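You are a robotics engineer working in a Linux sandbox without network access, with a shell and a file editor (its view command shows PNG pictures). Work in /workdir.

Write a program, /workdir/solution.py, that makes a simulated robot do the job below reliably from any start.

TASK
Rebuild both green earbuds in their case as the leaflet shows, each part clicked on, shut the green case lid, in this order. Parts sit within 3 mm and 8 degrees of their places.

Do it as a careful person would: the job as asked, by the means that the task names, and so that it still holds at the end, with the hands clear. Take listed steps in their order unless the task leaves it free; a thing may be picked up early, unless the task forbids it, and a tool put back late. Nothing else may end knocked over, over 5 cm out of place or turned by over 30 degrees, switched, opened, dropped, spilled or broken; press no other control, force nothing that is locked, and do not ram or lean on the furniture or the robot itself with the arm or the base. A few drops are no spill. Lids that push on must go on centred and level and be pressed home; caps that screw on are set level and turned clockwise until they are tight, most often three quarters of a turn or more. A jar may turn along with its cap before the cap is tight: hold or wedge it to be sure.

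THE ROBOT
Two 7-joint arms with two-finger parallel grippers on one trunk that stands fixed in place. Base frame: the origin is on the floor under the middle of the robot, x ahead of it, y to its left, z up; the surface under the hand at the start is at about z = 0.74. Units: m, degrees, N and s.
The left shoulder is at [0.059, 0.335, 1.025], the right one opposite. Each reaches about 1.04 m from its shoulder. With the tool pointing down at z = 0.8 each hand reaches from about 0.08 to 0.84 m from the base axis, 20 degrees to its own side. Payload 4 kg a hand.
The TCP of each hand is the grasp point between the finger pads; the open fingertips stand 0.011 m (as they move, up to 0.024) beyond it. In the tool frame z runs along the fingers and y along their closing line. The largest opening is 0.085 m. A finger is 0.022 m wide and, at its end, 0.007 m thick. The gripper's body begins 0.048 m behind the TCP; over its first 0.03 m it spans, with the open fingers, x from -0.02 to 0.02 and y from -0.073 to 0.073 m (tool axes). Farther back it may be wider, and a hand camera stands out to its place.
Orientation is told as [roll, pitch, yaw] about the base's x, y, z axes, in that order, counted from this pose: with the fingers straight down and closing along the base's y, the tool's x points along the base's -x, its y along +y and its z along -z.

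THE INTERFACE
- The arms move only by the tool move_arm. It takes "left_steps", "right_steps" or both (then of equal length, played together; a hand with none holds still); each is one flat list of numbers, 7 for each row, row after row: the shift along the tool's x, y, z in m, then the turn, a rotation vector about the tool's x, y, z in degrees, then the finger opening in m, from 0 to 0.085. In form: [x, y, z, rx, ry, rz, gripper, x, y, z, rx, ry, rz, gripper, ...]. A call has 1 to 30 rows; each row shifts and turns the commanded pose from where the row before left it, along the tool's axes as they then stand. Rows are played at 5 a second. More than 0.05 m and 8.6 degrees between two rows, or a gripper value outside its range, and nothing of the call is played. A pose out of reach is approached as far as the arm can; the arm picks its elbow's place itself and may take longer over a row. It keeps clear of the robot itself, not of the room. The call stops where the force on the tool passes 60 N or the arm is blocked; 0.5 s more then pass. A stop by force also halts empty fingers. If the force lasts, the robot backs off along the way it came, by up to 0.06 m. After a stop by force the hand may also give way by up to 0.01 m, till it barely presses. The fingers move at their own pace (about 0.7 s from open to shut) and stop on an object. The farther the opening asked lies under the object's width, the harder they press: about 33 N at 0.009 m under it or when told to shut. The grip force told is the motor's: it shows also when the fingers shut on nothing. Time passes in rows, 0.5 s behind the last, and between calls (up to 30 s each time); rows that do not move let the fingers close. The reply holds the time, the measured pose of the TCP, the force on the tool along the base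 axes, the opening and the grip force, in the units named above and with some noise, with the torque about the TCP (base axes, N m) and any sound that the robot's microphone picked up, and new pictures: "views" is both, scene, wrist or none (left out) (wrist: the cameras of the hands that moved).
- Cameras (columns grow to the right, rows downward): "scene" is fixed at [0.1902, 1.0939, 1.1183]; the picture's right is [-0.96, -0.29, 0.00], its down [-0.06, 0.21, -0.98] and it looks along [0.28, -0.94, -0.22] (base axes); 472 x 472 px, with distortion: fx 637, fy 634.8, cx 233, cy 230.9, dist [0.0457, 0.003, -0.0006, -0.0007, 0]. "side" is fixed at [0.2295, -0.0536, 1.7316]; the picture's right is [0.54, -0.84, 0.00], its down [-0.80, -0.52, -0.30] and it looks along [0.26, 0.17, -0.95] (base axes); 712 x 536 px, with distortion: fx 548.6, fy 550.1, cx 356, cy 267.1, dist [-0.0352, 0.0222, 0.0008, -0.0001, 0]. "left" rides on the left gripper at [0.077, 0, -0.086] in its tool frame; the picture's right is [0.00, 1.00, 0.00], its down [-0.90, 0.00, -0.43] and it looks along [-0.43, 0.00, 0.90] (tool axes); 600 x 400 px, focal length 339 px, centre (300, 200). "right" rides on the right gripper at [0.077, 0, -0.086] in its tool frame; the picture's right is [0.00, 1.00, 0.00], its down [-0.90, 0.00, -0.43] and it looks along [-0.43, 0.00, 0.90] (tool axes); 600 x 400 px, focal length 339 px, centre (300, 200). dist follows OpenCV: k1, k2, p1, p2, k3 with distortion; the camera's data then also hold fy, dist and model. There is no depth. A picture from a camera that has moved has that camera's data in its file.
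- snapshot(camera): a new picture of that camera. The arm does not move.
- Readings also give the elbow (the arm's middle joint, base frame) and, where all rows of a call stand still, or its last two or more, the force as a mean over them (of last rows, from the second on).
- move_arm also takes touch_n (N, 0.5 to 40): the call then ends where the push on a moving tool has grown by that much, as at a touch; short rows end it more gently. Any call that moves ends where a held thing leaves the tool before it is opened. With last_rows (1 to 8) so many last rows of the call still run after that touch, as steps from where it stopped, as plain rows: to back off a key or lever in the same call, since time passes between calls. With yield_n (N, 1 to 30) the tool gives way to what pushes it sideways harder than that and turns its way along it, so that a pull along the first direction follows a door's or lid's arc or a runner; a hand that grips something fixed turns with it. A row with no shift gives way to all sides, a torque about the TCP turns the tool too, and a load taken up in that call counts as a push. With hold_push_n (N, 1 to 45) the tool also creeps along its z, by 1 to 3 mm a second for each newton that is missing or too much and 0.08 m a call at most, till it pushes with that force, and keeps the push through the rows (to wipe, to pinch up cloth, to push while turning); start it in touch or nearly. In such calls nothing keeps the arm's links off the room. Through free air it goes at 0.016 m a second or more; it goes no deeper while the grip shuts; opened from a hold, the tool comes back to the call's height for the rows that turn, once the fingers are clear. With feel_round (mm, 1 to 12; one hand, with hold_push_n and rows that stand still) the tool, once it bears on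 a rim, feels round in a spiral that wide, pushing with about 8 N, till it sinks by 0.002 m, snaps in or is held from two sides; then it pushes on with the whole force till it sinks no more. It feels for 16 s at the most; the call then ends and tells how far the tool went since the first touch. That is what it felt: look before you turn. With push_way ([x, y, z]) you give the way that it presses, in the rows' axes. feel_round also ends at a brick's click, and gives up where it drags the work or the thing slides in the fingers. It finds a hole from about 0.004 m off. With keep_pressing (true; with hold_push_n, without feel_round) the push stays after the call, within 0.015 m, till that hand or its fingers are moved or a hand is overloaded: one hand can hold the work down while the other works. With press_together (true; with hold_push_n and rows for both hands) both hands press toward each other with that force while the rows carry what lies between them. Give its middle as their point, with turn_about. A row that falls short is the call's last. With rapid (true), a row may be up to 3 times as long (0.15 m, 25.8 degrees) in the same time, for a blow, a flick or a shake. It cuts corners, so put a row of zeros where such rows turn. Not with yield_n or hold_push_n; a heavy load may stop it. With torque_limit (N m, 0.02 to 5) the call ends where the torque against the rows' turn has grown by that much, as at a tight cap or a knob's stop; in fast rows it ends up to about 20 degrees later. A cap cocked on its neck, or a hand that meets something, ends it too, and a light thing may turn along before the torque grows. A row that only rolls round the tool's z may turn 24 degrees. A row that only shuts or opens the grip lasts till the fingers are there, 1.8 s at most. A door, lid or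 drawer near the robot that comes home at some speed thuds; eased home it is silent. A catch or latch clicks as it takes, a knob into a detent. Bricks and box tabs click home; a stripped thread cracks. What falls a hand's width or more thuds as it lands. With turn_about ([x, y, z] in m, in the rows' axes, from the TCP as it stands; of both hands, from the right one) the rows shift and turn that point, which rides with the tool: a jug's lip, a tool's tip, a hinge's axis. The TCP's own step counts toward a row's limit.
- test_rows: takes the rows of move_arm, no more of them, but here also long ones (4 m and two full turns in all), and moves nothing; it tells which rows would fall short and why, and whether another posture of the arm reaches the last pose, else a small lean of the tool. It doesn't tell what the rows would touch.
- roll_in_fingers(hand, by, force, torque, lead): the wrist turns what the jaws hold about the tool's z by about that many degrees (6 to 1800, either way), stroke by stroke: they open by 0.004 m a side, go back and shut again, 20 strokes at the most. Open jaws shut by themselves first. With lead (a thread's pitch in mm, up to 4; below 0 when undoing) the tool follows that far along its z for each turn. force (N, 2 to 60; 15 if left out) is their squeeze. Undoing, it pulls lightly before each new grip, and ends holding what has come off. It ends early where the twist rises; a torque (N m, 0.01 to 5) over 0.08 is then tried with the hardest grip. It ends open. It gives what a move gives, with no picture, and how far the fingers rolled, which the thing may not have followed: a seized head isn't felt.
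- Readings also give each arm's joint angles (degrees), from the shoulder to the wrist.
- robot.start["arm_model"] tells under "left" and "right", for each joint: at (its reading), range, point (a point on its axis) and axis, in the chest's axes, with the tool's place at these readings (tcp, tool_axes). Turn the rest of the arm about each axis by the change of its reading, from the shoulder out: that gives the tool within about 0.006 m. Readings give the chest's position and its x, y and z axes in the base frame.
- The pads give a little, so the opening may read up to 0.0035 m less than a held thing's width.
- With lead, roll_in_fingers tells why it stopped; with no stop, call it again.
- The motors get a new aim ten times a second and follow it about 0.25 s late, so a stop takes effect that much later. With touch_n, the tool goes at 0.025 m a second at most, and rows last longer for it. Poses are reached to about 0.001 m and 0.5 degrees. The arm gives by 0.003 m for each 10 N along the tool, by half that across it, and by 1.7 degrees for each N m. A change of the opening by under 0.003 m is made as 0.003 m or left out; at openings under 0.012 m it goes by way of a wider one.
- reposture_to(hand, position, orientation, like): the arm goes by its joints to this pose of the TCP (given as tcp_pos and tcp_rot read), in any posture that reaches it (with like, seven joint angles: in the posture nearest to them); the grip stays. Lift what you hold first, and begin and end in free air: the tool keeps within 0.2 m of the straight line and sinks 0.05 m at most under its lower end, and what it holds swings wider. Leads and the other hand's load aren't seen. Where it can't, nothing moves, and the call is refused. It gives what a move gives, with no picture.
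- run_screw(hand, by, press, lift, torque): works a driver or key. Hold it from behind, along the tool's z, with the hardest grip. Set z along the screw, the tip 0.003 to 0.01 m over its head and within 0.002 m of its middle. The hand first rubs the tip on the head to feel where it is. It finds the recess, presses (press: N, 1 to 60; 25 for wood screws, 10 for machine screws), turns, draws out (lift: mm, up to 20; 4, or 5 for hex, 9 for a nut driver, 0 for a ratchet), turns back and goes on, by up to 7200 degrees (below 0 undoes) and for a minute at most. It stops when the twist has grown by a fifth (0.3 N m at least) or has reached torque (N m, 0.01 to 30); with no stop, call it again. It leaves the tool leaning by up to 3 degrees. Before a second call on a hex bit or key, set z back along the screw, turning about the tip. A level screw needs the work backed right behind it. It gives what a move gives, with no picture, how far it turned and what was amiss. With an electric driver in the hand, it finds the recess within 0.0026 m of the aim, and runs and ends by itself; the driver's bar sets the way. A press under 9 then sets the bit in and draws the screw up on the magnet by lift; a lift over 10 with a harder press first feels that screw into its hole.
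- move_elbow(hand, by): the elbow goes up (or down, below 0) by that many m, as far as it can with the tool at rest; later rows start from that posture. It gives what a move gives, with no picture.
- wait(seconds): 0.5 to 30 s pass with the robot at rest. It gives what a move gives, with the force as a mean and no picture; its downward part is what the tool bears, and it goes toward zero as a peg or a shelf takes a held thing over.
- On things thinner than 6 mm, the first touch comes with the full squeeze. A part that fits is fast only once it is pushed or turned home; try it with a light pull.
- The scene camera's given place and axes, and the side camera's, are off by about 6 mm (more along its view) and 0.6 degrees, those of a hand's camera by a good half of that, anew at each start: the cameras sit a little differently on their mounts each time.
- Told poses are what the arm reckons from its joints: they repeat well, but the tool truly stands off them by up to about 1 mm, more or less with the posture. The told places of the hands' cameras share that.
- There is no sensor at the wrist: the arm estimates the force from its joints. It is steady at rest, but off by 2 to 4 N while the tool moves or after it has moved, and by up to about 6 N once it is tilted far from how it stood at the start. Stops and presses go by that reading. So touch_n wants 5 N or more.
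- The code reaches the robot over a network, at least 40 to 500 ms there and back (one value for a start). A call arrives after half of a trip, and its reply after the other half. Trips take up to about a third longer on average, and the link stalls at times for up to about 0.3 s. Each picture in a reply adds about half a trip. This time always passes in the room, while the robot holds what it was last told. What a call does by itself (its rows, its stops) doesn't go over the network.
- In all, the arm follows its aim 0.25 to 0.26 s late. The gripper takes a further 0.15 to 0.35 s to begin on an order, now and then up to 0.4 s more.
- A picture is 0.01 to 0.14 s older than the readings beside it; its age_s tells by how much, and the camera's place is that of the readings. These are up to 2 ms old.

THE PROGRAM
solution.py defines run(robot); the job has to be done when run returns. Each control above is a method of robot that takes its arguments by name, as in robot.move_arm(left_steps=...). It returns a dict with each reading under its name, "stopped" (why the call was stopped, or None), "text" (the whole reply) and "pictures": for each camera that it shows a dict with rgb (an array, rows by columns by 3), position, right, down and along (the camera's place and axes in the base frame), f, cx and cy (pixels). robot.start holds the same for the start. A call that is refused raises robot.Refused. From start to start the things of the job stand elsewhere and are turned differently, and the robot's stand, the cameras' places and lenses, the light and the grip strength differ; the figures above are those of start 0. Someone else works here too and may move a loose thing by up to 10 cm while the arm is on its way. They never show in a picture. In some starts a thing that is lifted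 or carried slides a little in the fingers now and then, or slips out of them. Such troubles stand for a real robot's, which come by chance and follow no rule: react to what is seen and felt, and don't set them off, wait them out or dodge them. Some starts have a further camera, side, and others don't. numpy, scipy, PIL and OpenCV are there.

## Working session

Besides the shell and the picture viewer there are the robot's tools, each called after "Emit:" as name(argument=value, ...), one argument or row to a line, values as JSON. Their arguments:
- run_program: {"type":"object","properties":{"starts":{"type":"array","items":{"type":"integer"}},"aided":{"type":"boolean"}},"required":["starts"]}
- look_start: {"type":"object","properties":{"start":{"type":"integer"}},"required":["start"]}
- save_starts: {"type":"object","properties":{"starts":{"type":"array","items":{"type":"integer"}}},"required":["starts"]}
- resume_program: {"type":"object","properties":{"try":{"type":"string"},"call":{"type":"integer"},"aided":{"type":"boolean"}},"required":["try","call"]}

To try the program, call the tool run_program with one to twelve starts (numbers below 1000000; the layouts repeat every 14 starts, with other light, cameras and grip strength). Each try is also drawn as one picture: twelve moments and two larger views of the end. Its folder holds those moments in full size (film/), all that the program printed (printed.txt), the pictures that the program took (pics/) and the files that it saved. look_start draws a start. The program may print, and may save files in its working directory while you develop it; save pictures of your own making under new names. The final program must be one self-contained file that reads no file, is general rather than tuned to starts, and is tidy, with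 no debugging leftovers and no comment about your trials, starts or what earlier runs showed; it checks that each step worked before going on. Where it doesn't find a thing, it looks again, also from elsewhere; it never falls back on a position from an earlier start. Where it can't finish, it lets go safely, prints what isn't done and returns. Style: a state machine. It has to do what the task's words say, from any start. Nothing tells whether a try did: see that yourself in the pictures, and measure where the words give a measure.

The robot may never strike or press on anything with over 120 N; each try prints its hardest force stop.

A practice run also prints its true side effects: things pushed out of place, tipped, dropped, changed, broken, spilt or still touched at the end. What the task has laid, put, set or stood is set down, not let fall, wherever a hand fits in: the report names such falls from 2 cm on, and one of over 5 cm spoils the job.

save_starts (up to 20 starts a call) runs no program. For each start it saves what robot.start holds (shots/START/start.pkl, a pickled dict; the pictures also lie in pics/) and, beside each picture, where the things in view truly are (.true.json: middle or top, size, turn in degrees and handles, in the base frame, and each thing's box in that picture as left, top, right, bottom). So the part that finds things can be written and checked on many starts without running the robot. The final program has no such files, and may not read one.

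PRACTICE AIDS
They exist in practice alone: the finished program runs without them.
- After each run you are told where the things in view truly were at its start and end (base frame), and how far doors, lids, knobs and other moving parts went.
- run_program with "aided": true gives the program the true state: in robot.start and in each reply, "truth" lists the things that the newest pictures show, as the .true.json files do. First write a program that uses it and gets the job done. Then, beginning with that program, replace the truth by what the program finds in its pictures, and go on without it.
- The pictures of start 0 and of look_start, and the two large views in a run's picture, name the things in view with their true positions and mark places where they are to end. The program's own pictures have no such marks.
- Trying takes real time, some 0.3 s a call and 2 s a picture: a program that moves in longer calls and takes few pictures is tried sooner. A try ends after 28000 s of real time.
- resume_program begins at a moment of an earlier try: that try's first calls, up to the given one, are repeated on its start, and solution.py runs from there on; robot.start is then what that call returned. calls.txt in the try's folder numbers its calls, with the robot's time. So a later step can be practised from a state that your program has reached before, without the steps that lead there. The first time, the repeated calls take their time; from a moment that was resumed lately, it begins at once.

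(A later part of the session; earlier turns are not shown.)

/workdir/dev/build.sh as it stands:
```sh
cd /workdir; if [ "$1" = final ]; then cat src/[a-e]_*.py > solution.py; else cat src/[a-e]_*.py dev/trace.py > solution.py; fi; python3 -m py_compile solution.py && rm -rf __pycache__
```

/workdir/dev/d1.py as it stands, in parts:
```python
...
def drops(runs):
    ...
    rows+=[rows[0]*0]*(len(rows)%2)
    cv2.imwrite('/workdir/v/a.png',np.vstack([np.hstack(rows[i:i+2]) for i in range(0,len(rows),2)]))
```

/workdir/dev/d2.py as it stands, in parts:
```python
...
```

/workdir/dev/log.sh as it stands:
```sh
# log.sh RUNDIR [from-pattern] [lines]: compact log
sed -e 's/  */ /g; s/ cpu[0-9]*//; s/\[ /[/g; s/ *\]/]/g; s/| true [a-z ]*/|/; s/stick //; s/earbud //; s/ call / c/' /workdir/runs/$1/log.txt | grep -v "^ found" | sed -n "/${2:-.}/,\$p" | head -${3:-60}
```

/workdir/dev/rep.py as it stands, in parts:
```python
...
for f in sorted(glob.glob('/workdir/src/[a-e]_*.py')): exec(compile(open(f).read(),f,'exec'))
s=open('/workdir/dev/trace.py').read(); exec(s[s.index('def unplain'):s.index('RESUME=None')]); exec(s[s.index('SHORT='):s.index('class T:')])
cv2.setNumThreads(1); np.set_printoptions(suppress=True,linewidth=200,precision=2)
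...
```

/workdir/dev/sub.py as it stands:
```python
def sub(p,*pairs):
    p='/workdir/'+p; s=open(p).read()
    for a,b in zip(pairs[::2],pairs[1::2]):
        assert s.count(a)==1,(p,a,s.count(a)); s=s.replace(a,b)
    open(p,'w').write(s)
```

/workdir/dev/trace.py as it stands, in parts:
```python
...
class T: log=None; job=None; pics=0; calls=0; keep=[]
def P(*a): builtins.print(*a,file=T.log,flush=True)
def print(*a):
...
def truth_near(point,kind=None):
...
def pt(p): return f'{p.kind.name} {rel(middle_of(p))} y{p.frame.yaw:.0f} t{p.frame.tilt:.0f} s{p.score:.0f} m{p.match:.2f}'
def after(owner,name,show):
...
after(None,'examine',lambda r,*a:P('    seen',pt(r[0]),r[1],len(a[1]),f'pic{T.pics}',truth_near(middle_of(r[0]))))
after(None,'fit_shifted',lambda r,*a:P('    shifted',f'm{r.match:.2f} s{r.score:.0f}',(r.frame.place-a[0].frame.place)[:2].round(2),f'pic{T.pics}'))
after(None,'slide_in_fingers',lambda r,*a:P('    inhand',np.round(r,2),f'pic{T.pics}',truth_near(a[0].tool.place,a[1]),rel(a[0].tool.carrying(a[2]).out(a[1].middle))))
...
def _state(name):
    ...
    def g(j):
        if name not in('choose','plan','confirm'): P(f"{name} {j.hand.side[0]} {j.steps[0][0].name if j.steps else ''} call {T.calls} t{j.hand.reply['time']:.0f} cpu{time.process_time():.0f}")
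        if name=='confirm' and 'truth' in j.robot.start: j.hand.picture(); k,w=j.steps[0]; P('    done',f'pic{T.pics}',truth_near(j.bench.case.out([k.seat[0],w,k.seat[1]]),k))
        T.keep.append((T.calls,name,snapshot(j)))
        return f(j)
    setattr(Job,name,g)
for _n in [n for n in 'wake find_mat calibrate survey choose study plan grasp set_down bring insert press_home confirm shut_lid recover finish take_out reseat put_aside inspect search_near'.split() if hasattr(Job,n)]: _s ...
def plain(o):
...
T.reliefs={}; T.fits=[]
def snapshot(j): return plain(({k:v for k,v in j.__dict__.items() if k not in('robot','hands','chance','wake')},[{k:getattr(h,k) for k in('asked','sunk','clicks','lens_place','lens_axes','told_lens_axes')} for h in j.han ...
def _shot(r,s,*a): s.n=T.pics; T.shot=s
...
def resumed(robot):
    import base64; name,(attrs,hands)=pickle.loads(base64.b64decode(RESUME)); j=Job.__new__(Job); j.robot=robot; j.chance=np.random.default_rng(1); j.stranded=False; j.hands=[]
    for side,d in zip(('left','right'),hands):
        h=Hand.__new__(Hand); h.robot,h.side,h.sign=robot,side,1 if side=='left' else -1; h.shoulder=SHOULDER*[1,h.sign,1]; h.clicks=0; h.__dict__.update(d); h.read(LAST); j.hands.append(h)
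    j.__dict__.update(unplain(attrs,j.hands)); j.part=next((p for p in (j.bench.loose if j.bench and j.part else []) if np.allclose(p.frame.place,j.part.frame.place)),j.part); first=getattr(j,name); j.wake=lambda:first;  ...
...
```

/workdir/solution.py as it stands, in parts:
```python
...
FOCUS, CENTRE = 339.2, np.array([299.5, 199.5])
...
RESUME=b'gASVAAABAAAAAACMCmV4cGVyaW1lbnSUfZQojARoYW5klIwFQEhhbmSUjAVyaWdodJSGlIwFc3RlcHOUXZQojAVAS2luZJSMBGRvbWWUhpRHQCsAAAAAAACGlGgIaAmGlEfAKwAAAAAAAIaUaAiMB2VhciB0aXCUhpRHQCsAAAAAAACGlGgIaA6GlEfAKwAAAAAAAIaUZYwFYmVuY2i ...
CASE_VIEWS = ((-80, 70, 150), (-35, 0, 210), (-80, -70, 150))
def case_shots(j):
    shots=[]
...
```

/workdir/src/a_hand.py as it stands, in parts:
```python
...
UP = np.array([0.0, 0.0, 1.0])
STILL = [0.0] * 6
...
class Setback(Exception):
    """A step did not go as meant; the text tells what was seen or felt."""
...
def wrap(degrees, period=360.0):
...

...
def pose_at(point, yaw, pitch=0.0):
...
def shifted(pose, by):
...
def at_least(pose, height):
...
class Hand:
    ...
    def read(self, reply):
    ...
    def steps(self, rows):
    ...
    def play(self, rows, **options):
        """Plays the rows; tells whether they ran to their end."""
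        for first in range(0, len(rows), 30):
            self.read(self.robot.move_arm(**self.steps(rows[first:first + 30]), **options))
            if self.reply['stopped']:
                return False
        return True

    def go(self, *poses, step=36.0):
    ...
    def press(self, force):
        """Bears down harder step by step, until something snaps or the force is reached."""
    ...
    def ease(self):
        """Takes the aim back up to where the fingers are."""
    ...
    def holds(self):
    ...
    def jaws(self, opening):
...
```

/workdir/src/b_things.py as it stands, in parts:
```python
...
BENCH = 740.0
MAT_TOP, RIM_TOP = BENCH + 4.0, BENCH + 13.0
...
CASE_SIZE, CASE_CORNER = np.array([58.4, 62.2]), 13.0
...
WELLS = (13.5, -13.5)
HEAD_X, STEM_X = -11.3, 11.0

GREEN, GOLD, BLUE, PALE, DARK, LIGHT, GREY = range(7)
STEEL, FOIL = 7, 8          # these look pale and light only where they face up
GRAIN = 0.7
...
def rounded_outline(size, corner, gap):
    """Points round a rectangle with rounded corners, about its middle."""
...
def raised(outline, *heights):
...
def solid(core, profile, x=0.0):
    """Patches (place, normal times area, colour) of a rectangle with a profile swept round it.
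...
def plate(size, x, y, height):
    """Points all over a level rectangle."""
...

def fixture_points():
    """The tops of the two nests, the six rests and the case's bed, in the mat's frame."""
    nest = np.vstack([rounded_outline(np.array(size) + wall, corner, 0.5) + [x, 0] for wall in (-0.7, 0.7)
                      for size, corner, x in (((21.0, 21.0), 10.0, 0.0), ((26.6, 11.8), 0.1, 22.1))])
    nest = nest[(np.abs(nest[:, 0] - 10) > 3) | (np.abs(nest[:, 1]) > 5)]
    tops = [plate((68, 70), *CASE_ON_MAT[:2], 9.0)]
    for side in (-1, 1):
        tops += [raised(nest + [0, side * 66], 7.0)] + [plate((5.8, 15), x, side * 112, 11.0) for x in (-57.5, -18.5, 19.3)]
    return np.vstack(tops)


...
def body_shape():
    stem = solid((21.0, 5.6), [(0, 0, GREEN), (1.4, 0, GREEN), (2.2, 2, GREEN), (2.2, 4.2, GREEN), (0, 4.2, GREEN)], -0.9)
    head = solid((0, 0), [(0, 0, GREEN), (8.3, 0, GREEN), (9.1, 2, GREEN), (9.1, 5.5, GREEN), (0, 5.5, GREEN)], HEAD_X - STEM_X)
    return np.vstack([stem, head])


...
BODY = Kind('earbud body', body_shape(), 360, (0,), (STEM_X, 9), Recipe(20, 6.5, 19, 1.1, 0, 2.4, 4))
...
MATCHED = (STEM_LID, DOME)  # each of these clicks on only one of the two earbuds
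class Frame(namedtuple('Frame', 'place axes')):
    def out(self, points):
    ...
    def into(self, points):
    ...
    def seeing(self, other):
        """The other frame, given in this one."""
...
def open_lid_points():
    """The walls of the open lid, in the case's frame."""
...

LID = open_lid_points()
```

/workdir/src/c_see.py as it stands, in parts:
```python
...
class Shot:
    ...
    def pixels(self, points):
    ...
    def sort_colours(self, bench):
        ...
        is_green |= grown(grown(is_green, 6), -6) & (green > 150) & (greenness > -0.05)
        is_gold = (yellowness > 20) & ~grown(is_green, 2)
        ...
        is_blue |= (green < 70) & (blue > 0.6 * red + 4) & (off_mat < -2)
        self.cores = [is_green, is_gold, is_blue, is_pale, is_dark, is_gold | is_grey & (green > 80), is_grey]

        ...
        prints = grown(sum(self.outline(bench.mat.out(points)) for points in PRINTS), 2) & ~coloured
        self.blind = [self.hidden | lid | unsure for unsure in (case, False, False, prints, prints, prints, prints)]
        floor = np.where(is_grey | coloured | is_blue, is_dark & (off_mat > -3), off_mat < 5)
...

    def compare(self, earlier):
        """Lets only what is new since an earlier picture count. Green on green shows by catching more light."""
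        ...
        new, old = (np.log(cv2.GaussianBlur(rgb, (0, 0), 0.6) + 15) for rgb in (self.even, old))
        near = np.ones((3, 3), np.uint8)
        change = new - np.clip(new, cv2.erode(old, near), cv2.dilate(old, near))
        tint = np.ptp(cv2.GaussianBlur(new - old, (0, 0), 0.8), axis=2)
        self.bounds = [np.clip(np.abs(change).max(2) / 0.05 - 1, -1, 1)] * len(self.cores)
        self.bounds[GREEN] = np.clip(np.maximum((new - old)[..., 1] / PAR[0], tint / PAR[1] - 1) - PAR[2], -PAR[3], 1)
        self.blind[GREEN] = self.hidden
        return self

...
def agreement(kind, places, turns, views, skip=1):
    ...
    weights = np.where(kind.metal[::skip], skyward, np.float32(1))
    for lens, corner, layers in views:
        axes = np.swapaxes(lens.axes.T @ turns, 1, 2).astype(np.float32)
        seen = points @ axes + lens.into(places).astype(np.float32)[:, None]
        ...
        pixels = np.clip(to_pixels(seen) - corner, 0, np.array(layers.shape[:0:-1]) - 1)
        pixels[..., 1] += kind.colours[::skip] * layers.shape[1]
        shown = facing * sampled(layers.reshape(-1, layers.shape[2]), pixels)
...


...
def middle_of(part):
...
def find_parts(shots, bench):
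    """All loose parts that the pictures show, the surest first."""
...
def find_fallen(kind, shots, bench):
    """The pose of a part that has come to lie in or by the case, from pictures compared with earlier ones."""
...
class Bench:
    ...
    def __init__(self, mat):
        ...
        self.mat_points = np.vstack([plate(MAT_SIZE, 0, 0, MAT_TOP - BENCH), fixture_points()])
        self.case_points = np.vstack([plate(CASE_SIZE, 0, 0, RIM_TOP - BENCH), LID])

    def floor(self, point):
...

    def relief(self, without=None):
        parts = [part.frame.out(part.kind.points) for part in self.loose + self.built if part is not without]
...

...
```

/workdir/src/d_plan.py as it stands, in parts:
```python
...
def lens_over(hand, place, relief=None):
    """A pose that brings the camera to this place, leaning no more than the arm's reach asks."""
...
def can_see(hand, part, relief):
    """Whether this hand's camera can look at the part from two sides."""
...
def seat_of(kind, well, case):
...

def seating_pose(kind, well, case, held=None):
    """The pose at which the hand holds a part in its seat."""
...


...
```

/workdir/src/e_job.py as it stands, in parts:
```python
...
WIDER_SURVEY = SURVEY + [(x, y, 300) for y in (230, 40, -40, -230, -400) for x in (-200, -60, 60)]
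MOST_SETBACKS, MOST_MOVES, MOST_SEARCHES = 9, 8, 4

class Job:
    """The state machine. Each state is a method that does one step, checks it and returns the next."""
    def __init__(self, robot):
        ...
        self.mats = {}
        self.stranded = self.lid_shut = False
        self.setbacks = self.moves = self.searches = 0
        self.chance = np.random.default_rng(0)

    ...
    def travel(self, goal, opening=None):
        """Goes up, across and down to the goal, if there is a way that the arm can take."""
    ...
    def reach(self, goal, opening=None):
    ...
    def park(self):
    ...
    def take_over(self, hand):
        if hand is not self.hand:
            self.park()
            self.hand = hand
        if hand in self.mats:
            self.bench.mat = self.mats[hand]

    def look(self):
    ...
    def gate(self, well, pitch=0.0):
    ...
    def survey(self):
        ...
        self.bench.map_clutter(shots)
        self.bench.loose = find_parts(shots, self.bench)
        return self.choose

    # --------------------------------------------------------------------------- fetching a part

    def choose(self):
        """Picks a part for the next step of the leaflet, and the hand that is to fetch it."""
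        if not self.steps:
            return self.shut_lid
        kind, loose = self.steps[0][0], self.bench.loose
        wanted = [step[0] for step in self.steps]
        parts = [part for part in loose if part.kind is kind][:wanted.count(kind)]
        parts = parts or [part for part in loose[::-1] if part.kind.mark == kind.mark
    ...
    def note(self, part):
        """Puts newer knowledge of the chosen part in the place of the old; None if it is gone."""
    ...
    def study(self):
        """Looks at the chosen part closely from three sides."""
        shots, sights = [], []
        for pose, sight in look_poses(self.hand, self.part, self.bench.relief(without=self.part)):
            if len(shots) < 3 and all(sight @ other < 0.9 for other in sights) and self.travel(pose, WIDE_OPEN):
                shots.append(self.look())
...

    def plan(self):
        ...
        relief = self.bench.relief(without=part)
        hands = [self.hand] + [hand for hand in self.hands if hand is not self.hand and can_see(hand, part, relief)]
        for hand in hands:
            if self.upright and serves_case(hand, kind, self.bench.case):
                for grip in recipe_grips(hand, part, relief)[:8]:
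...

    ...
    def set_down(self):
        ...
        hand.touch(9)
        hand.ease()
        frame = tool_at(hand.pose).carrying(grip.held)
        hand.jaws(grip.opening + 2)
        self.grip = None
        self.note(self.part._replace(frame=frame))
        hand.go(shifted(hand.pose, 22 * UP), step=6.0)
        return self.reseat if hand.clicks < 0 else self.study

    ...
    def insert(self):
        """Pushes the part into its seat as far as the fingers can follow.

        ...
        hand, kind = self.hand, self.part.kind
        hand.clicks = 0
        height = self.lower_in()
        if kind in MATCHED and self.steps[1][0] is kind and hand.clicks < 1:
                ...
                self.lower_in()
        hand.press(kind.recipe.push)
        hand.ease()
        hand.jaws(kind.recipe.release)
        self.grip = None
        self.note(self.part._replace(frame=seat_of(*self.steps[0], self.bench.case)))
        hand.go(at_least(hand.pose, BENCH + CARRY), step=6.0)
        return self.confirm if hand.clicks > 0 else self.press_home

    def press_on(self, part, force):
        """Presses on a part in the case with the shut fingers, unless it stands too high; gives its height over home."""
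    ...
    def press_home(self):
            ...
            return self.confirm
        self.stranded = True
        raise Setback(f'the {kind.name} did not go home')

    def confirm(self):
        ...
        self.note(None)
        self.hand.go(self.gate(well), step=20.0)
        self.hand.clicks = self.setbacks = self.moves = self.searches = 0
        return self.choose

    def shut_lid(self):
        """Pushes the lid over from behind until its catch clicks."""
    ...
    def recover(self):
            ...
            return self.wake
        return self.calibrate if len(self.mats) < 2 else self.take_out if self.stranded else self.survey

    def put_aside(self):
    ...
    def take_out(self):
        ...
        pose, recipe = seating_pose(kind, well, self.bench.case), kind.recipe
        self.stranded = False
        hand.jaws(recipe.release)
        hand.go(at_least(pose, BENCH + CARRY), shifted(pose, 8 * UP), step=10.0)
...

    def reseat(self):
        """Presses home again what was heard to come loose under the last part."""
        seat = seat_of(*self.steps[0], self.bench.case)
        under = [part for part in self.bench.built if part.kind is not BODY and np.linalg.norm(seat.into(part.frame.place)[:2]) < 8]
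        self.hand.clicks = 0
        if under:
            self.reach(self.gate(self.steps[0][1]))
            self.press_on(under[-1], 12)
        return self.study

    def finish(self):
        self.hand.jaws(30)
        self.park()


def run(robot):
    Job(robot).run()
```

```bash
cd /workdir && cat > /tmp/e.py <<'E'
import sys; sys.path.insert(0,'/workdir/dev')
from sub import sub
sub('src/b_things.py',
"""GREEN, GOLD, BLUE, PALE, DARK, LIGHT, GREY = range(7)
STEEL, FOIL = 7, 8 """,
"""GREEN, SHADED_GREEN, GOLD, BLUE, PALE, DARK, LIGHT, GREY = range(8)
STEEL, FOIL = 8, 9 """,
"""    stem = solid((21.0, 5.6), [(0, 0, GREEN), (1.4, 0, GREEN), (2.2, 2, GREEN), (2.2, 4.2, GREEN), (0, 4.2, GREEN)], -0.9)
    head = solid((0, 0), [(0, 0, GREEN), (8.3, 0, GREEN), (9.1, 2, GREEN), (9.1, 5.5, GREEN), (0, 5.5, GREEN)], HEAD_X - STEM_X)
    return np.vstack([stem, head])""",
"""    def tray(core, overhang, height, wall, x):
        return solid(core, [(0, 0, GREEN), (overhang - 0.8, 0, GREEN), (overhang, 2, GREEN), (overhang, height, GREEN),
                            (overhang - wall, height, SHADED_GREEN), (0, height, SHADED_GREEN)], x)

    return np.vstack([tray((21.0, 5.6), 2.2, 4.2, 1.4, -0.9), tray((0, 0), 9.1, 5.5, 2.1, HEAD_X - STEM_X)])""")
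sub('src/c_see.py',
"self.cores = [is_green, is_gold,","self.cores = [is_green, is_green, is_gold,",
"(case, False, False, prints,","(case, case, False, False, prints,",
"""        self.bounds[GREEN] = np.clip(np.maximum((new - old)[..., 1] / PAR[0], tint / PAR[1] - 1) - PAR[2], -PAR[3], 1)
        self.blind[GREEN] = self.hidden
""","""        lit = np.maximum((new - old)[..., 1] / PAR[0], tint / PAR[1] - 1) - PAR[2]
        self.bounds[:2], self.blind[:2] = (np.clip(lit, -PAR[3], 1), np.clip(lit, -PAR[4], PAR[5])), [self.hidden] * 2
""",
"""    for lens, corner, layers in views:
        axes =""","""    colours = kind.colours[::skip] + ((kind.colours[::skip] == GREEN) & (skyward < 0.3))
    for lens, corner, layers in views:
        axes =""",
"pixels[..., 1] += kind.colours[::skip] * layers.shape[1]","pixels[..., 1] += colours * layers.shape[1]")
E
python3 /tmp/e.py; cd dev; python3 d2.py "" "[(0.08,0.12,0.4,0.7,0.15,1),(0.05,0.12,0.3,1,0.1,0.5),(0.08,0.12,0.0,1,0.0,1)]" g
```

```text
(0.08, 0.12, 0.4, 0.7, 0.15, 1)
 0  body [-8. 20. 15.] T1   err[ 0.  -0.3  0.3] t0 dy0 s160 m0.64 1s
 1  body [-13.  -9.  15.] T1   err[-0.5  1.3 -2.7] t16 dy9 s119 m0.52 1s
 2 m lid [-3. 17. 19.] T4   err[-0.5 -0.5  1.8] t3 dy0 s157 m0.94 2s
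 3 dome  [ -5. -23.  19.] T29  err[ 0.4  0.2 -0.9] t24 dy0 s95 m0.59 2s
 4 m lid [  5. -46.   7.] T0   err[ 0.6 -0.2 -0.3] t0 dy0 s100 m0.94 2s
 6 m lid [ -4. -13.  17.] T13  err[ 0.2 -0.2  1. ] t5 dy-1 s167 m0.95 1s
 7 dome  [-7. 25. 20.] T44  err[ 0.4 -1.4 -1. ] t44 dy0 s134 m0.76 2s
 9 dome  [ -4. -12.  25.] T4   err[ 0.3  0.2 -0.6] t4 dy0 s123 m0.62 2s
10 dome  [-24.  38.  10.] T131 err[2.5 4.7 4.1] t40 dy0 s110 m0.96 2s
(0.05, 0.12, 0.3, 1, 0.1, 0.5)
 0  body [-8. 20. 15.] T1   err[-0.1 -0.4  0.4] t1 dy0 s114 m0.57 1s
 1  body [-13.  -9.  15.] T1   err[ 0.2 -0.5  0.3] t5 dy1 s94 m0.50 1s
 2 m lid [-3. 17. 19.] T4   err[-0.7 -0.5  1.9] t2 dy-0 s163 m0.95 2s
 3 dome  [ -5. -23.  19.] T29  err[ 0.2  0.3 -1. ] t24 dy0 s93 m0.59 2s
 4 m lid [  5. -46.   7.] T0   err[ 0.5 -0.  -0.2] t3 dy-0 s92 m0.93 2s
 6 m lid [ -4. -13.  17.] T13  err[ 0.1 -0.2  0.7] t8 dy-1 s175 m0.96 1s
 7 dome  [-7. 25. 20.] T44  err[ 0.2 -1.4 -1.2] t45 dy0 s129 m0.77 2s
 9 dome  [ -4. -12.  25.] T4   err[ 0.1  0.3 -0.9] t4 dy0 s97 m0.52 2s
10 dome  [-24.  38.  10.] T131 err[2.5 4.6 4. ] t41 dy0 s107 m0.96 2s
(0.08, 0.12, 0.0, 1, 0.0, 1)
 0  body [-8. 20. 15.] T1   err[ 0.1 -0.3  0.2] t0 dy0 s220 m0.84 1s
 1  body [-13.  -9.  15.] T1   err[ 0.4 -0.4  0.4] t5 dy1 s189 m0.82 1s
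 2 m lid [-3. 17. 19.] T4   err[-0.6 -0.5  1.8] t3 dy-0 s172 m0.99 1s
 3 dome  [ -5. -23.  19.] T29  err[ 0.3  0.2 -1. ] t24 dy0 s123 m0.76 2s
 4 m lid [  5. -46.   7.] T0   err[ 0.7 -0.2 -0.3] t0 dy0 s100 m0.94 2s
 6 m lid [ -4. -13.  17.] T13  err[ 0.2 -0.2  0.9] t7 dy-1 s185 m0.98 1s
 7 dome  [-7. 25. 20.] T44  err[ 0.3 -1.4 -1.1] t44 dy0 s149 m0.83 2s
 9 dome  [ -4. -12.  25.] T4   err[ 0.3  0.2 -0.6] t4 dy0 s130 m0.65 2s
10 dome  [-24.  38.  10.] T131 err[2.5 4.7 4.1] t40 dy0 s110 m0.96 2s
```

```bash
cd /workdir && cat > /tmp/e.py <<'E'
import sys; sys.path.insert(0,'/workdir/dev')
from sub import sub
sub('src/c_see.py',
"""        near = np.ones((3, 3), np.uint8)
        change = new - np.clip(new, cv2.erode(old, near), cv2.dilate(old, near))
        tint = np.ptp(cv2.GaussianBlur(new - old, (0, 0), 0.8), axis=2)
        self.bounds = [np.clip(np.abs(change).max(2) / 0.05 - 1, -1, 1)] * len(self.cores)
        lit = np.maximum((new - old)[..., 1] / PAR[0], tint / PAR[1] - 1) - PAR[2]
        self.bounds[:2], self.blind[:2] = (np.clip(lit, -PAR[3], 1), np.clip(lit, -PAR[4], PAR[5])), [self.hidden] * 2
""","""        old += np.median((new - old)[self.cores[GREEN] & earlier.cores[GREEN]], 0)
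        near = np.ones((3, 3), np.uint8)
        change = np.abs(new - np.clip(new, cv2.erode(old, near), cv2.dilate(old, near))).max(2)
        tint = np.ptp(cv2.GaussianBlur(new - old, (0, 0), 0.8), axis=2)
        lit = np.maximum((new - old)[..., 1] / 0.08 - 0.1, tint / 0.12 - 1)
        self.bounds = [np.clip(change / 0.05 - 1, -1, 1)] * len(self.cores)
        self.bounds[GREEN], self.bounds[SHADED_GREEN] = np.clip(lit, -1, 1), np.clip(lit, 0, 1)
        self.blind[GREEN] = self.blind[SHADED_GREEN] = self.hidden
""",
"        self.case_points = np.vstack([plate(CASE_SIZE, 0, 0, RIM_TOP - BENCH), LID])\n","        self.case_points = case_points()\n",
"    def relief(self, without=None):",'''    def is_in_case(self, part):
        return np.all(np.abs(self.case.into(part.frame.out(part.kind.hull))[:, :2]) < CASE_SIZE / 2 - 3, 1).any()

    def relief(self, without=None):''')
sub('src/b_things.py',
'''def fixture_points():
    """The tops of the two nests, the six rests and the case's bed, in the mat's frame."""
    nest = np.vstack([rounded_outline(np.array(size) + wall, corner, 0.5) + [x, 0] for wall in (-0.7, 0.7)
                      for size, corner, x in (((21.0, 21.0), 10.0, 0.0), ((26.6, 11.8), 0.1, 22.1))])
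    nest = nest[(np.abs(nest[:, 0] - 10) > 3) | (np.abs(nest[:, 1]) > 5)]
''','''def nest_points(x, y, height):
    """The top of a wall round an earbud whose head lies at x, y."""
    nest = np.vstack([rounded_outline(np.array(size) + wall, corner, 0.5) + [middle, 0] for wall in (-0.7, 0.7)
                      for size, corner, middle in (((21.0, 21.0), 10.0, 0.0), ((26.6, 11.8), 0.1, 22.1))])
    return raised(nest[(np.abs(nest[:, 0] - 10) > 3) | (np.abs(nest[:, 1]) > 5)] + [x, y], height)


def fixture_points():
    """The tops of the two nests, the six rests and the case's bed, in the mat's frame."""
''',"[raised(nest + [0, side * 66], 7.0)]","[nest_points(0, side * 66, 7.0)]",
"LID = open_lid_points()\n",'''LID = open_lid_points()


def case_points():
    """The rim, the walls of the wells and the open lid, in the case's frame."""
    rim = [raised(rounded_outline(CASE_SIZE - 2 * inset, CASE_CORNER - inset, 0.5), RIM_TOP - BENCH) for inset in (0, 0.7, 1.4, 2)]
    return np.vstack(rim + [nest_points(HEAD_X, well, 11.5) for well in WELLS] + [LID])
''')
sub('src/a_hand.py',"""            if self.reply['stopped']:
                return False
""","""            if 'left the tool' in str(self.reply['stopped']):
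                raise Setback('the part slipped from the fingers')
            if self.reply['stopped']:
                return False
""")
sub('src/d_plan.py',"def seating_pose(",'''def is_seated(part, well, case):
    """Whether a part lies in that seat, home or not."""
    kind, offset = part.kind, seat_of(part.kind, well, case).seeing(part.frame)
    return (np.all(np.abs(offset.place) < [2.2, 2.2, 3]) and offset.tilt < 12
            and (kind.round or abs(wrap(offset.yaw, kind.symmetry)) < 8))


def seating_pose(''')
sub('src/e_job.py',
"MOST_SETBACKS,","CASE_VIEWS = ((-80, 70, 150), (-35, 0, 210), (-80, -70, 150))\nMOST_SETBACKS,",
"        self.stranded = self.lid_shut = False\n","        self.records, self.recorder = [], None\n        self.pressed = self.doubtful = self.lid_shut = False\n",
"""            self.park()
            self.hand = hand
""","""            self.park()
            hand.clicks, self.hand = self.hand.clicks, hand
""",
"""        self.bench.loose = find_parts(shots, self.bench)
        return self.choose
""",'''        self.bench.loose = find_parts(shots, self.bench)
        return self.choose if self.records else self.record_case

    def record_case(self):
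        """Keeps pictures of the case as it is now, to tell later what has fallen into it."""
        relief = self.bench.relief()
        poses = {hand: [lens_over(hand, place, relief) for place in self.bench.case.out(CASE_VIEWS)] for hand in self.hands}
        self.recorder = min(self.hands, key=lambda hand: (sum(pose is None for pose in poses[hand]), hand is not self.hand))
        self.take_over(self.recorder)
        self.records = [(pose, self.look()) for pose in poses[self.hand] if pose is not None and self.travel(pose, 10)]
        return self.choose
''',
'''        """Looks at the chosen part closely from three sides."""
''','''        """Looks at the chosen part closely from three sides."""
        if self.hand.clicks < 0:
            return self.reseat
''',
"""        hands = [self.hand] + [hand for hand in self.hands if hand is not self.hand and can_see(hand, part, relief)]
""","""        hands = [self.hand] + [hand for hand in self.hands if hand is not self.hand and can_see(hand, part, relief)
                               and not self.bench.is_in_case(part)]
""",
"        return self.reseat if hand.clicks < 0 else self.study","        return self.inspect if self.doubtful else self.study",
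"        hand.clicks = 0\n        height = self.lower_in()","        height = self.lower_in()",
"""        hand.press(kind.recipe.push)
        hand.ease()
        hand.jaws(kind.recipe.release)
""","""        hand.press(kind.recipe.push)
        return self.let_go

    def let_go(self):
        hand = self.hand
        hand.ease()
        hand.jaws(self.part.kind.recipe.release)
""",
"        self.stranded = True\n","        self.pressed = True\n",
"""        self.hand.go(self.gate(well), step=20.0)
        self.hand.clicks = self.setbacks = self.moves = self.searches = 0
        return self.choose""","""        self.hand.clicks = self.setbacks = self.moves = self.searches = 0
        self.records, self.pressed = [], False
        self.hand.go(self.gate(well), step=20.0)
        return self.record_case if self.steps else self.shut_lid""",
"""        hand.ease()
        if self.grip and hand.holds():
            return self.put_aside
""","""        hand.ease()
        self.doubtful = True
        if self.grip and hand.holds():
            return self.let_go if hand.clicks > 0 else self.put_aside
""",
"        return self.calibrate if len(self.mats) < 2 else self.take_out if self.stranded else self.survey\n",
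'''        return self.calibrate if len(self.mats) < 2 else self.inspect if self.steps else self.shut_lid

    def inspect(self):
        """Looks whether the part that is due lies in or by the case; otherwise has the bench searched."""
        self.doubtful = False
        if len(self.records) < 2:
            return self.survey
        self.take_over(self.recorder)
        shots = [self.look().compare(record) for pose, record in self.records if self.travel(pose, 10)]
        kind, case = self.steps[0][0], self.bench.case
        part = shots and find_fallen(kind, shots, self.bench)
        if not part or part.score < (45 if kind.mark == GREEN else 8):
            return self.survey
        self.note(part)
        self.upright = False
        for step in self.steps[:2]:
            if step[0] is kind and is_seated(part, step[1], case):
                self.steps.sort(key=lambda other: other != step)
                self.note(part._replace(frame=seat_of(*step, case)))
                self.reach(self.gate(step[1]))
                return self.take_out if self.pressed or kind in MATCHED else self.press_home
        return self.plan if self.bench.is_in_case(part) else self.study
''',
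"        self.stranded = False\n","        self.pressed = False\n")
s=open('/workdir/src/e_job.py').read()
a=s.index("    def reseat(self):"); b=s.index("    def finish(self):")
s=s[:a]+'''    def reseat(self):
        """Presses on the topmost built parts, the nearest to the last work first, until what came loose has clicked again."""
        seat = seat_of(*self.steps[0], self.bench.case)
        tops = {(part.kind.seat[0], self.bench.case.into(part.frame.place)[1] > 0): part
                for part in self.bench.built if part.kind is not BODY}
        self.take_over(self.recorder)
        self.reach(self.gate(0))
        self.hand.clicks += 1
        for part in sorted(tops.values(), key=lambda part: np.linalg.norm(part.frame.place - seat.place)):
            if self.hand.clicks < 1:
                self.press_on(part, part.kind.recipe.push + 6)
        if self.hand.clicks < 1:
            print('A part was heard to come loose, and not to click again.')
        self.hand.clicks = 0
        return self.choose

'''+s[b:]
open('/workdir/src/e_job.py','w').write(s)
sub('dev/trace.py',"reseat put_aside inspect","reseat put_aside let_go record_case inspect","name not in('choose','plan','confirm')","name not in('choose','plan','confirm','let_go','record_case')",
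"j.stranded=False;","j.pressed=j.doubtful=False; j.records=[]; j.recorder=None;",
"k not in('robot','hands','chance','wake')","k not in('robot','hands','chance','wake','records')",
"after(None,'fit_shifted',lambda r,*a:P(","after(None,'find_fallen',lambda r,*a:(P('    fallen',pt(r),f'pic{T.pics}',truth_near(middle_of(r),r.kind)),T.fits.append(('drop',plain((a[0],[s for _,s in T.job.records],a[1],a[2])),T.job.hand.reply.get('truth')))))\nafter(None,'fit_shifted',lambda r,*a:P(")
E
python3 /tmp/e.py; cat > dev/x_stress.py <<'E'
_lower=Job.lower_in; T.dropped=set()
def lower_in(j):
    n=len(j.steps); h=j.hand; (kind,well)=j.steps[0]; case=j.bench.case
    if n not in T.dropped:
        T.dropped.add(n); rng=np.random.default_rng(int(abs(h.pose[0])*1000)+n); s=seating_pose(kind,well,case,j.grip.held.place)
        a=pose_at(case.out([-3,well,40]),case.yaw,kind.recipe.pitch); b=shifted(s,6*UP); t=rng.uniform(0,1)
        p=at_least(shifted(a+t*(b-a),[rng.uniform(-8,2),rng.uniform(-4,4),0]),b[2]+3); h.go(at_least(p,BENCH+40),p); h.asked=h.opening+5; h.play([STILL]*5)
        raise Setback(f'DROP {kind.name}')
    return _lower(j)
Job.lower_in=lower_in
E
sh dev/build.sh; cat dev/x_stress.py >> solution.py; (cd dev; python3 d2.py | cut -c1-100)
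```

```text
(0.08, 0.12, 0.4, 0.5)
 0  body [-8. 20. 15.] T1   err[ 0.1 -0.3  0.2] t0 dy0 s211 m0.82 1s
 1  body [-13.  -9.  15.] T1   err[ 0.3 -0.4  0.4] t5 dy1 s193 m0.83 1s
 2 m lid [-3. 17. 19.] T4   err[-0.6 -0.5  1.8] t3 dy0 s167 m0.98 2s
 3 dome  [ -5. -23.  19.] T29  err[ 0.3  0.3 -1. ] t24 dy0 s124 m0.77 2s
 4 m lid [  5. -46.   7.] T0   err[ 0.6 -0.2 -0.3] t0 dy0 s100 m0.94 2s
 5 eaker [-10.  12.  16.] T20  err[-0.2 -0.1 -0.1] t18 dy0 s70 m0.99 1s
 6 m lid [ -4. -13.  17.] T13  err[ 0.2 -0.2  0.9] t7 dy-1 s183 m0.98 2s
 7 dome  [-7. 25. 20.] T44  err[ 0.4 -1.4 -1.2] t44 dy0 s149 m0.83 3s
 8 r tip [-10.   1.  16.] T145 err[-0.9 -0.5  1.3] t162 dy0 s46 m0.57 2s
 9 dome  [ -4. -12.  25.] T4   err[ 0.4  0.2 -0.7] t4 dy0 s128 m0.66 4s
10 dome  [-24.  38.  10.] T131 err[2.5 4.7 4.1] t40 dy0 s110 m0.96 3s
11 r tip [-25.  -5.  17.] T94  err[0.4 0.3 0.3] t95 dy0 s79 m0.97 2s
12 r tip [-11.  13.  28.] T0   err[-0.2  0.   0.5] t1 dy0 s88 m0.94 1s
```

Emit:
run_program(
  starts=[2,15],
  aided=true,
)

```text
start 2: the program ran to its end; ended at 571 s after 403 calls; force stops 0; side effects: none; picture: runs/054_start2/film.png
truly, at the start (base frame, m): earbud body middle [0.639, 0.098, 0.745], turned -34.0 degrees; earbud body middle [0.65, 0.257, 0.742], turned 164.0 degrees; stick battery middle [0.531, 0.089, 0.746], turned -69.0 degrees; stem board middle [0.516, 0.186, 0.745], turned -78.0 degrees; stem lid middle [0.599, 0.182, 0.747], turned -104.0 degrees; earbud speaker middle [0.412, 0.099, 0.743], turned 166.0 degrees; earbud dome middle [0.594, -0.082, 0.751], turned 101.0 degrees; soft ear tip middle [0.397, 0.156, 0.744], turned -42.0 degrees; stick battery middle [0.477, -0.054, 0.746], turned -82.0 degrees; stem board middle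 [0.531, -0.029, 0.746], turned -108.0 degrees; stem lid middle [0.546, -0.127, 0.747], turned -85.0 degrees; earbud speaker middle [0.591, -0.232, 0.743], turned -107.0 degrees; earbud dome middle [0.417, -0.143, 0.747], turned 17.0 degrees; soft ear tip middle [0.495, 0.114, 0.748], turned -8.0 degrees; green case lid middle [0.611, 0.03, 0.777], turned to 106.0 degrees (shut 0.0, open 106.0); green earbud case middle [0.558, 0.03, 0.748], turned -90.0 degrees
truly, at the end (base frame, m): earbud body middle [0.639, 0.098, 0.745], turned -34.0 degrees; earbud body middle [0.559, 0.043, 0.751], turned -180.0 degrees; stick battery middle [0.531, 0.089, 0.746], turned -69.0 degrees; stem board middle [0.516, 0.186, 0.745], turned -78.0 degrees; stem lid middle [0.599, 0.182, 0.747], turned -104.0 degrees; earbud speaker middle [0.412, 0.099, 0.743], turned 166.0 degrees; earbud dome middle [0.594, -0.082, 0.751], turned 101.0 degrees; soft ear tip middle [0.397, 0.156, 0.744], turned -42.0 degrees; stick battery middle [0.477, -0.054, 0.746], turned -82.0 degrees; stem board middle [0.531, -0.029, 0.746], turned -108.0 degrees; stem lid middle [0.546, -0.127, 0.747], turned -85.0 degrees; earbud speaker middle [0.591, -0.232, 0.743], turned -107.0 degrees; earbud dome middle [0.417, -0.143, 0.747], turned 17.0 degrees; soft ear tip middle [0.495, 0.114, 0.748], turned -8.0 degrees; green case lid middle [0.611, 0.03, 0.777], turned to 106.0 degrees (shut 0.0, open 106.0); orange lead middle [0.42, -0.462, 0.742]
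truly, parts that move: green case lid turns from 0 (shut) to 106 (open) degrees: 106 at the start, 105.6 to 106 on the way, 106 at the end
grasp: the earbud body has moved
insert: DROP earbud body
grasp: the part slipped from the fingers
grasp: the part slipped from the fingers
grasp: the fingers missed the earbud body
grasp: the fingers missed the earbud body
grasp: the fingers missed the earbud body
grasp: the part slipped from the fingers
plan: no grip fits the earbud body where it lies
grasp: the fingers missed the earbud body
Not done: the earbud body of the left earbud.
Not done: the earbud body of the right earbud.
Not done: the stick battery of the left earbud.
Not done: the stick battery of the right earbud.
Not done: the stem board of the left earbud.
Not done: the stem board of the right earbud.
Not done: the stem lid of the left earbud.
Not done: the stem lid of the right earbud.
Not done: the speaker of the left earbud.
Not done: the speaker of the right earbud.
Not done: the dome of the left earbud.
Not done: the dome of the right earbud.
Not done: the ear tip of the left earbud.
Not done: the ear tip of the right earbud.
Not done: shutting the lid.

start 15: the program ran to its end; ended at 380 s after 259 calls; force stops 0; side effects: none; picture: runs/054_start15/film.png
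truly, at the start (base frame, m): earbud body middle [0.389, -0.254, 0.742], turned -175.0 degrees; earbud body middle [0.583, -0.386, 0.742], turned 37.0 degrees; stick battery middle [0.587, 0.039, 0.746], turned -63.0 degrees; stem board middle [0.57, -0.017, 0.745], turned -85.0 degrees; stem lid middle [0.485, -0.102, 0.747], turned -94.0 degrees; earbud speaker middle [0.342, -0.193, 0.743], turned -131.0 degrees; earbud dome middle [0.669, 0.111, 0.747], turned 68.0 degrees; soft ear tip middle [0.384, 0.0, 0.744], turned -31.0 degrees; stick battery middle [0.498, -0.226, 0.746], turned -98.0 degrees; stem board middle [0.566, -0.191, 0.748], turned -68.0 degrees; stem lid middle [0.575, -0.262, 0.747], turned -79.0 degrees; earbud speaker middle [0.491, -0.17, 0.747], turned 84.0 degrees; earbud dome middle [0.639, -0.01, 0.749], turned 52.0 degrees; soft ear tip middle [0.41, -0.195, 0.744], turned -171.0 degrees; green case lid middle [0.611, -0.12, 0.777], turned to 106.0 degrees (shut 0.0, open 106.0); repaired phone middle [0.701, -0.462, 0.783], turned -90.0 degrees
truly, at the end (base frame, m): earbud body middle [0.542, -0.107, 0.754], turned -180.0 degrees; earbud body middle [0.583, -0.386, 0.742], turned 37.0 degrees; stick battery middle [0.587, 0.039, 0.746], turned -63.0 degrees; stem board middle [0.57, -0.017, 0.745], turned -85.0 degrees; stem lid middle [0.485, -0.102, 0.747], turned -94.0 degrees; earbud speaker middle [0.342, -0.193, 0.743], turned -131.0 degrees; earbud dome middle [0.669, 0.111, 0.747], turned 68.0 degrees; soft ear tip middle [0.384, 0.0, 0.744], turned -31.0 degrees; stick battery middle [0.498, -0.226, 0.746], turned -98.0 degrees; stem board middle [0.566, -0.191, 0.748], turned -68.0 degrees; stem lid middle [0.575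, -0.262, 0.747], turned -79.0 degrees; earbud speaker middle [0.499, -0.141, 0.747], turned 81.0 degrees; earbud dome middle [0.639, -0.01, 0.749], turned 52.0 degrees; soft ear tip middle [0.41, -0.195, 0.744], turned -171.0 degrees; green case lid middle [0.611, -0.12, 0.777], turned to 106.0 degrees (shut 0.0, open 106.0); purple lead middle [0.42, -0.494, 0.742]
truly, parts that move: green case lid turns from 0 (shut) to 106 (open) degrees: 106 at the start, 106 to 106 on the way, 106 at the end
insert: DROP earbud body
plan: no grip fits the earbud body where it lies
grasp: the fingers missed the earbud body
plan: no grip fits the earbud body where it lies
plan: no grip fits the earbud body where it lies
plan: no grip fits the earbud body where it lies
plan: no grip fits the earbud body where it lies
plan: no grip fits the earbud body where it lies
plan: no grip fits the earbud body where it lies
Not done: the earbud body of the left earbud.
Not done: the earbud body of the right earbud.
Not done: the stick battery of the left earbud.
Not done: the stick battery of the right earbud.
Not done: the stem board of the left earbud.
Not done: the stem board of the right earbud.
Not done: the stem lid of the left earbud.
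Not done: the stem lid of the right earbud.
Not done: the speaker of the left earbud.
Not done: the speaker of the right earbud.
Not done: the dome of the left earbud.
Not done: the dome of the right earbud.
Not done: the ear tip of the left earbud.
Not done: the ear tip of the right earbud.
Not done: shutting the lid.
```

```bash
cd /workdir && sh dev/log.sh 054_start2 DROP 200 | grep -v "^recover\|^inspect\|Not done\|jaws 10.0" | cut -c1-130 | head -32; sh dev/log.sh 054_start15 DROP 200 | grep -v "^recover\|^inspect\|Not done\|jaws 10.0" | cut -c1-130 | head -9
```

```text
!! insert: DROP body
 jaws 19.2 [-0.1 10.9 32.9] y0 p0 f0.6 o19.1 g0 
 fallen body [-19.5 0. 12.1] y-77 t16 s116 m0.63 pic51 |[-11.2 11.4 13.] y-176.0 T5
 grip left [-22.1 5.8 13.7] y90 p0 o26.4 sq15.0 floor None held [14.6 -4.2 6.5] -> [-67.6 -39.9 13.4] y150 p0
grasp l body c197 t264
!! grasp: the part slipped from the fingers
 jaws 17.3 [-21.7 5.3 17.3] y90 p-0 f0.8 o17.2 g0 
 fallen body [-13.6 4. 12.1] y-56 t16 s146 m0.73 pic54 |[-9.2 13.4 13.] y-180.0 T5
 grip left [-27.9 18.4 16.] y150 p-12 o25.3 sq15.0 floor None held [28.7 9.2 3.2] -> [-81.2 -46. 8.2] y210 p0
grasp l body c223 t300
 jaws 15.0 [-28.1 18.4 17.1] y150 p-12 f4.1 o16.8 g4 
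!! grasp: the part slipped from the fingers
 jaws 16.9 [-27.4 19. 25.2] y150 p-12 f-0.7 o16.8 g0 
 fallen body [-7.4 18.7 12.] y16 t16 s144 m0.73 pic57 |[-8.2 14.4 13.] y178.0 T5
 grip left [-18.8 15.3 14.1] y210 p0 o26.4 sq15.0 floor None held [20.1 4.6 7.3] -> [-73. -37.8 8.] y180 p12
grasp l body c251 t340
 jaws 15.0 [-18.4 15.4 16.2] y210 p-0 f4.9 o15.6 g2 
!! grasp: the fingers missed the body
 jaws 19.6 [-19. 15.8 14.4] y210 p0 f3.6 o19.1 g0 
 fallen body [-13.2 4.9 12.2] y-63 t16 s151 m0.75 pic60 |[-7.2 14.4 13.] y178.0 T5
 grip left [-18.5 23. 13.7] y270 p0 o26.4 sq15.0 floor None held [-25.9 9.2 6.7] -> [-79.3 -45.9 13.8] y0 p0
grasp l body c276 t379
 jaws 15.0 [-18. 22.7 16.5] y270 p-0 f4.1 o14.8 g1 
!! grasp: the fingers missed the body
 jaws 18.8 [-18.3 23. 15.2] y270 p-0 f3.9 o18.7 g0 
 fallen body [-4.6 13.1 15.5] y-7 t4 s142 m0.75 pic63 |[-5.2 13.4 13.] y179.0 T5
 grip left [13.2 10.9 13.7] y173 p0 o18.1 sq6.8 floor None held [-8. 0.2 0.4] -> [-43.4 -40.5 6.2] y180 p0
grasp l body c310 t430
 jaws 6.8 [13.1 10.9 13.9] y173 p0 f3.8 o7.0 g0 
!! grasp: the fingers missed the body
 jaws 11.0 [13. 11. 13.2] y173 p0 f2.2 o11.3 g0 
 fallen body [-17.8 -0.1 13.3] y-95 t4 s123 m0.68 pic66 |[-5.2 12.4 13.] y-178.0 T5
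!! insert: DROP body
 fallen body [29.9 -0.5 6.4] y90 t0 s104 m0.64 pic35 |[-15.7 13.8 14.] y-180.0 T6
!! plan: no grip fits the body where it lies
 fallen body [20.9 -7.4 13.7] y41 t16 s66 m0.66 pic38 |[-15.7 13.8 14.] y-180.0 T6
 grip left [8.1 -17.4 13.7] y210 p0 o26.3 sq15.0 floor None held [24.5 -3.8 5.4] -> [-85.7 68.6 6.3] y180 p12
grasp l body c147 t221
 jaws 15.0 [7.9 -17.5 14.2] y210 p-0 f0.3 o15.3 g0 
!! grasp: the fingers missed the body
 jaws 19.3 [7.9 -17.5 14.2] y210 p-0 f0.3 o19.2 g0 
```

```bash
cd /workdir/dev && cat > d3.py <<'E'
from d1 import *
rows=[]
for i,(r,kind,b,a,bench,truth) in enumerate(drops(sys.argv[1].split(','))):
    if i not in eval(sys.argv[2]): continue
    row=[]; a=[s.compare(o) for s,o in zip(a,b)]; p=find_fallen(kind,a,bench)
    for v in (1,0,2):
        c=a[v].pixels(bench.case.out([-5,0,13.])); h=int(FOCUS*45/np.linalg.norm(a[v].lens.place-bench.case.place))
        cut=lambda im:cv2.resize(cv2.getRectSubPix(np.clip(im,0,255).astype(np.uint8),(2*h,2*h),tuple(map(float,c))),(200,200),interpolation=cv2.INTER_CUBIC)[...,::-1].copy()
        e=cut(np.dstack([128+127*a[v].bounds[kind.mark]]*3)); 
        for q in (a[v].pixels(p.frame.out(kind.hull))-c)*100/h+100: cv2.circle(e,tuple(map(int,q)),0,(0,0,255))
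        row+=[cut(a[v].even),e]
    rows.append(np.hstack(row))
cv2.imwrite('/workdir/v/a.png',np.vstack(rows))
E
python3 d3.py 054_start2,054_start15 "[0,2,8,9]"
```

```text
(no output)
```

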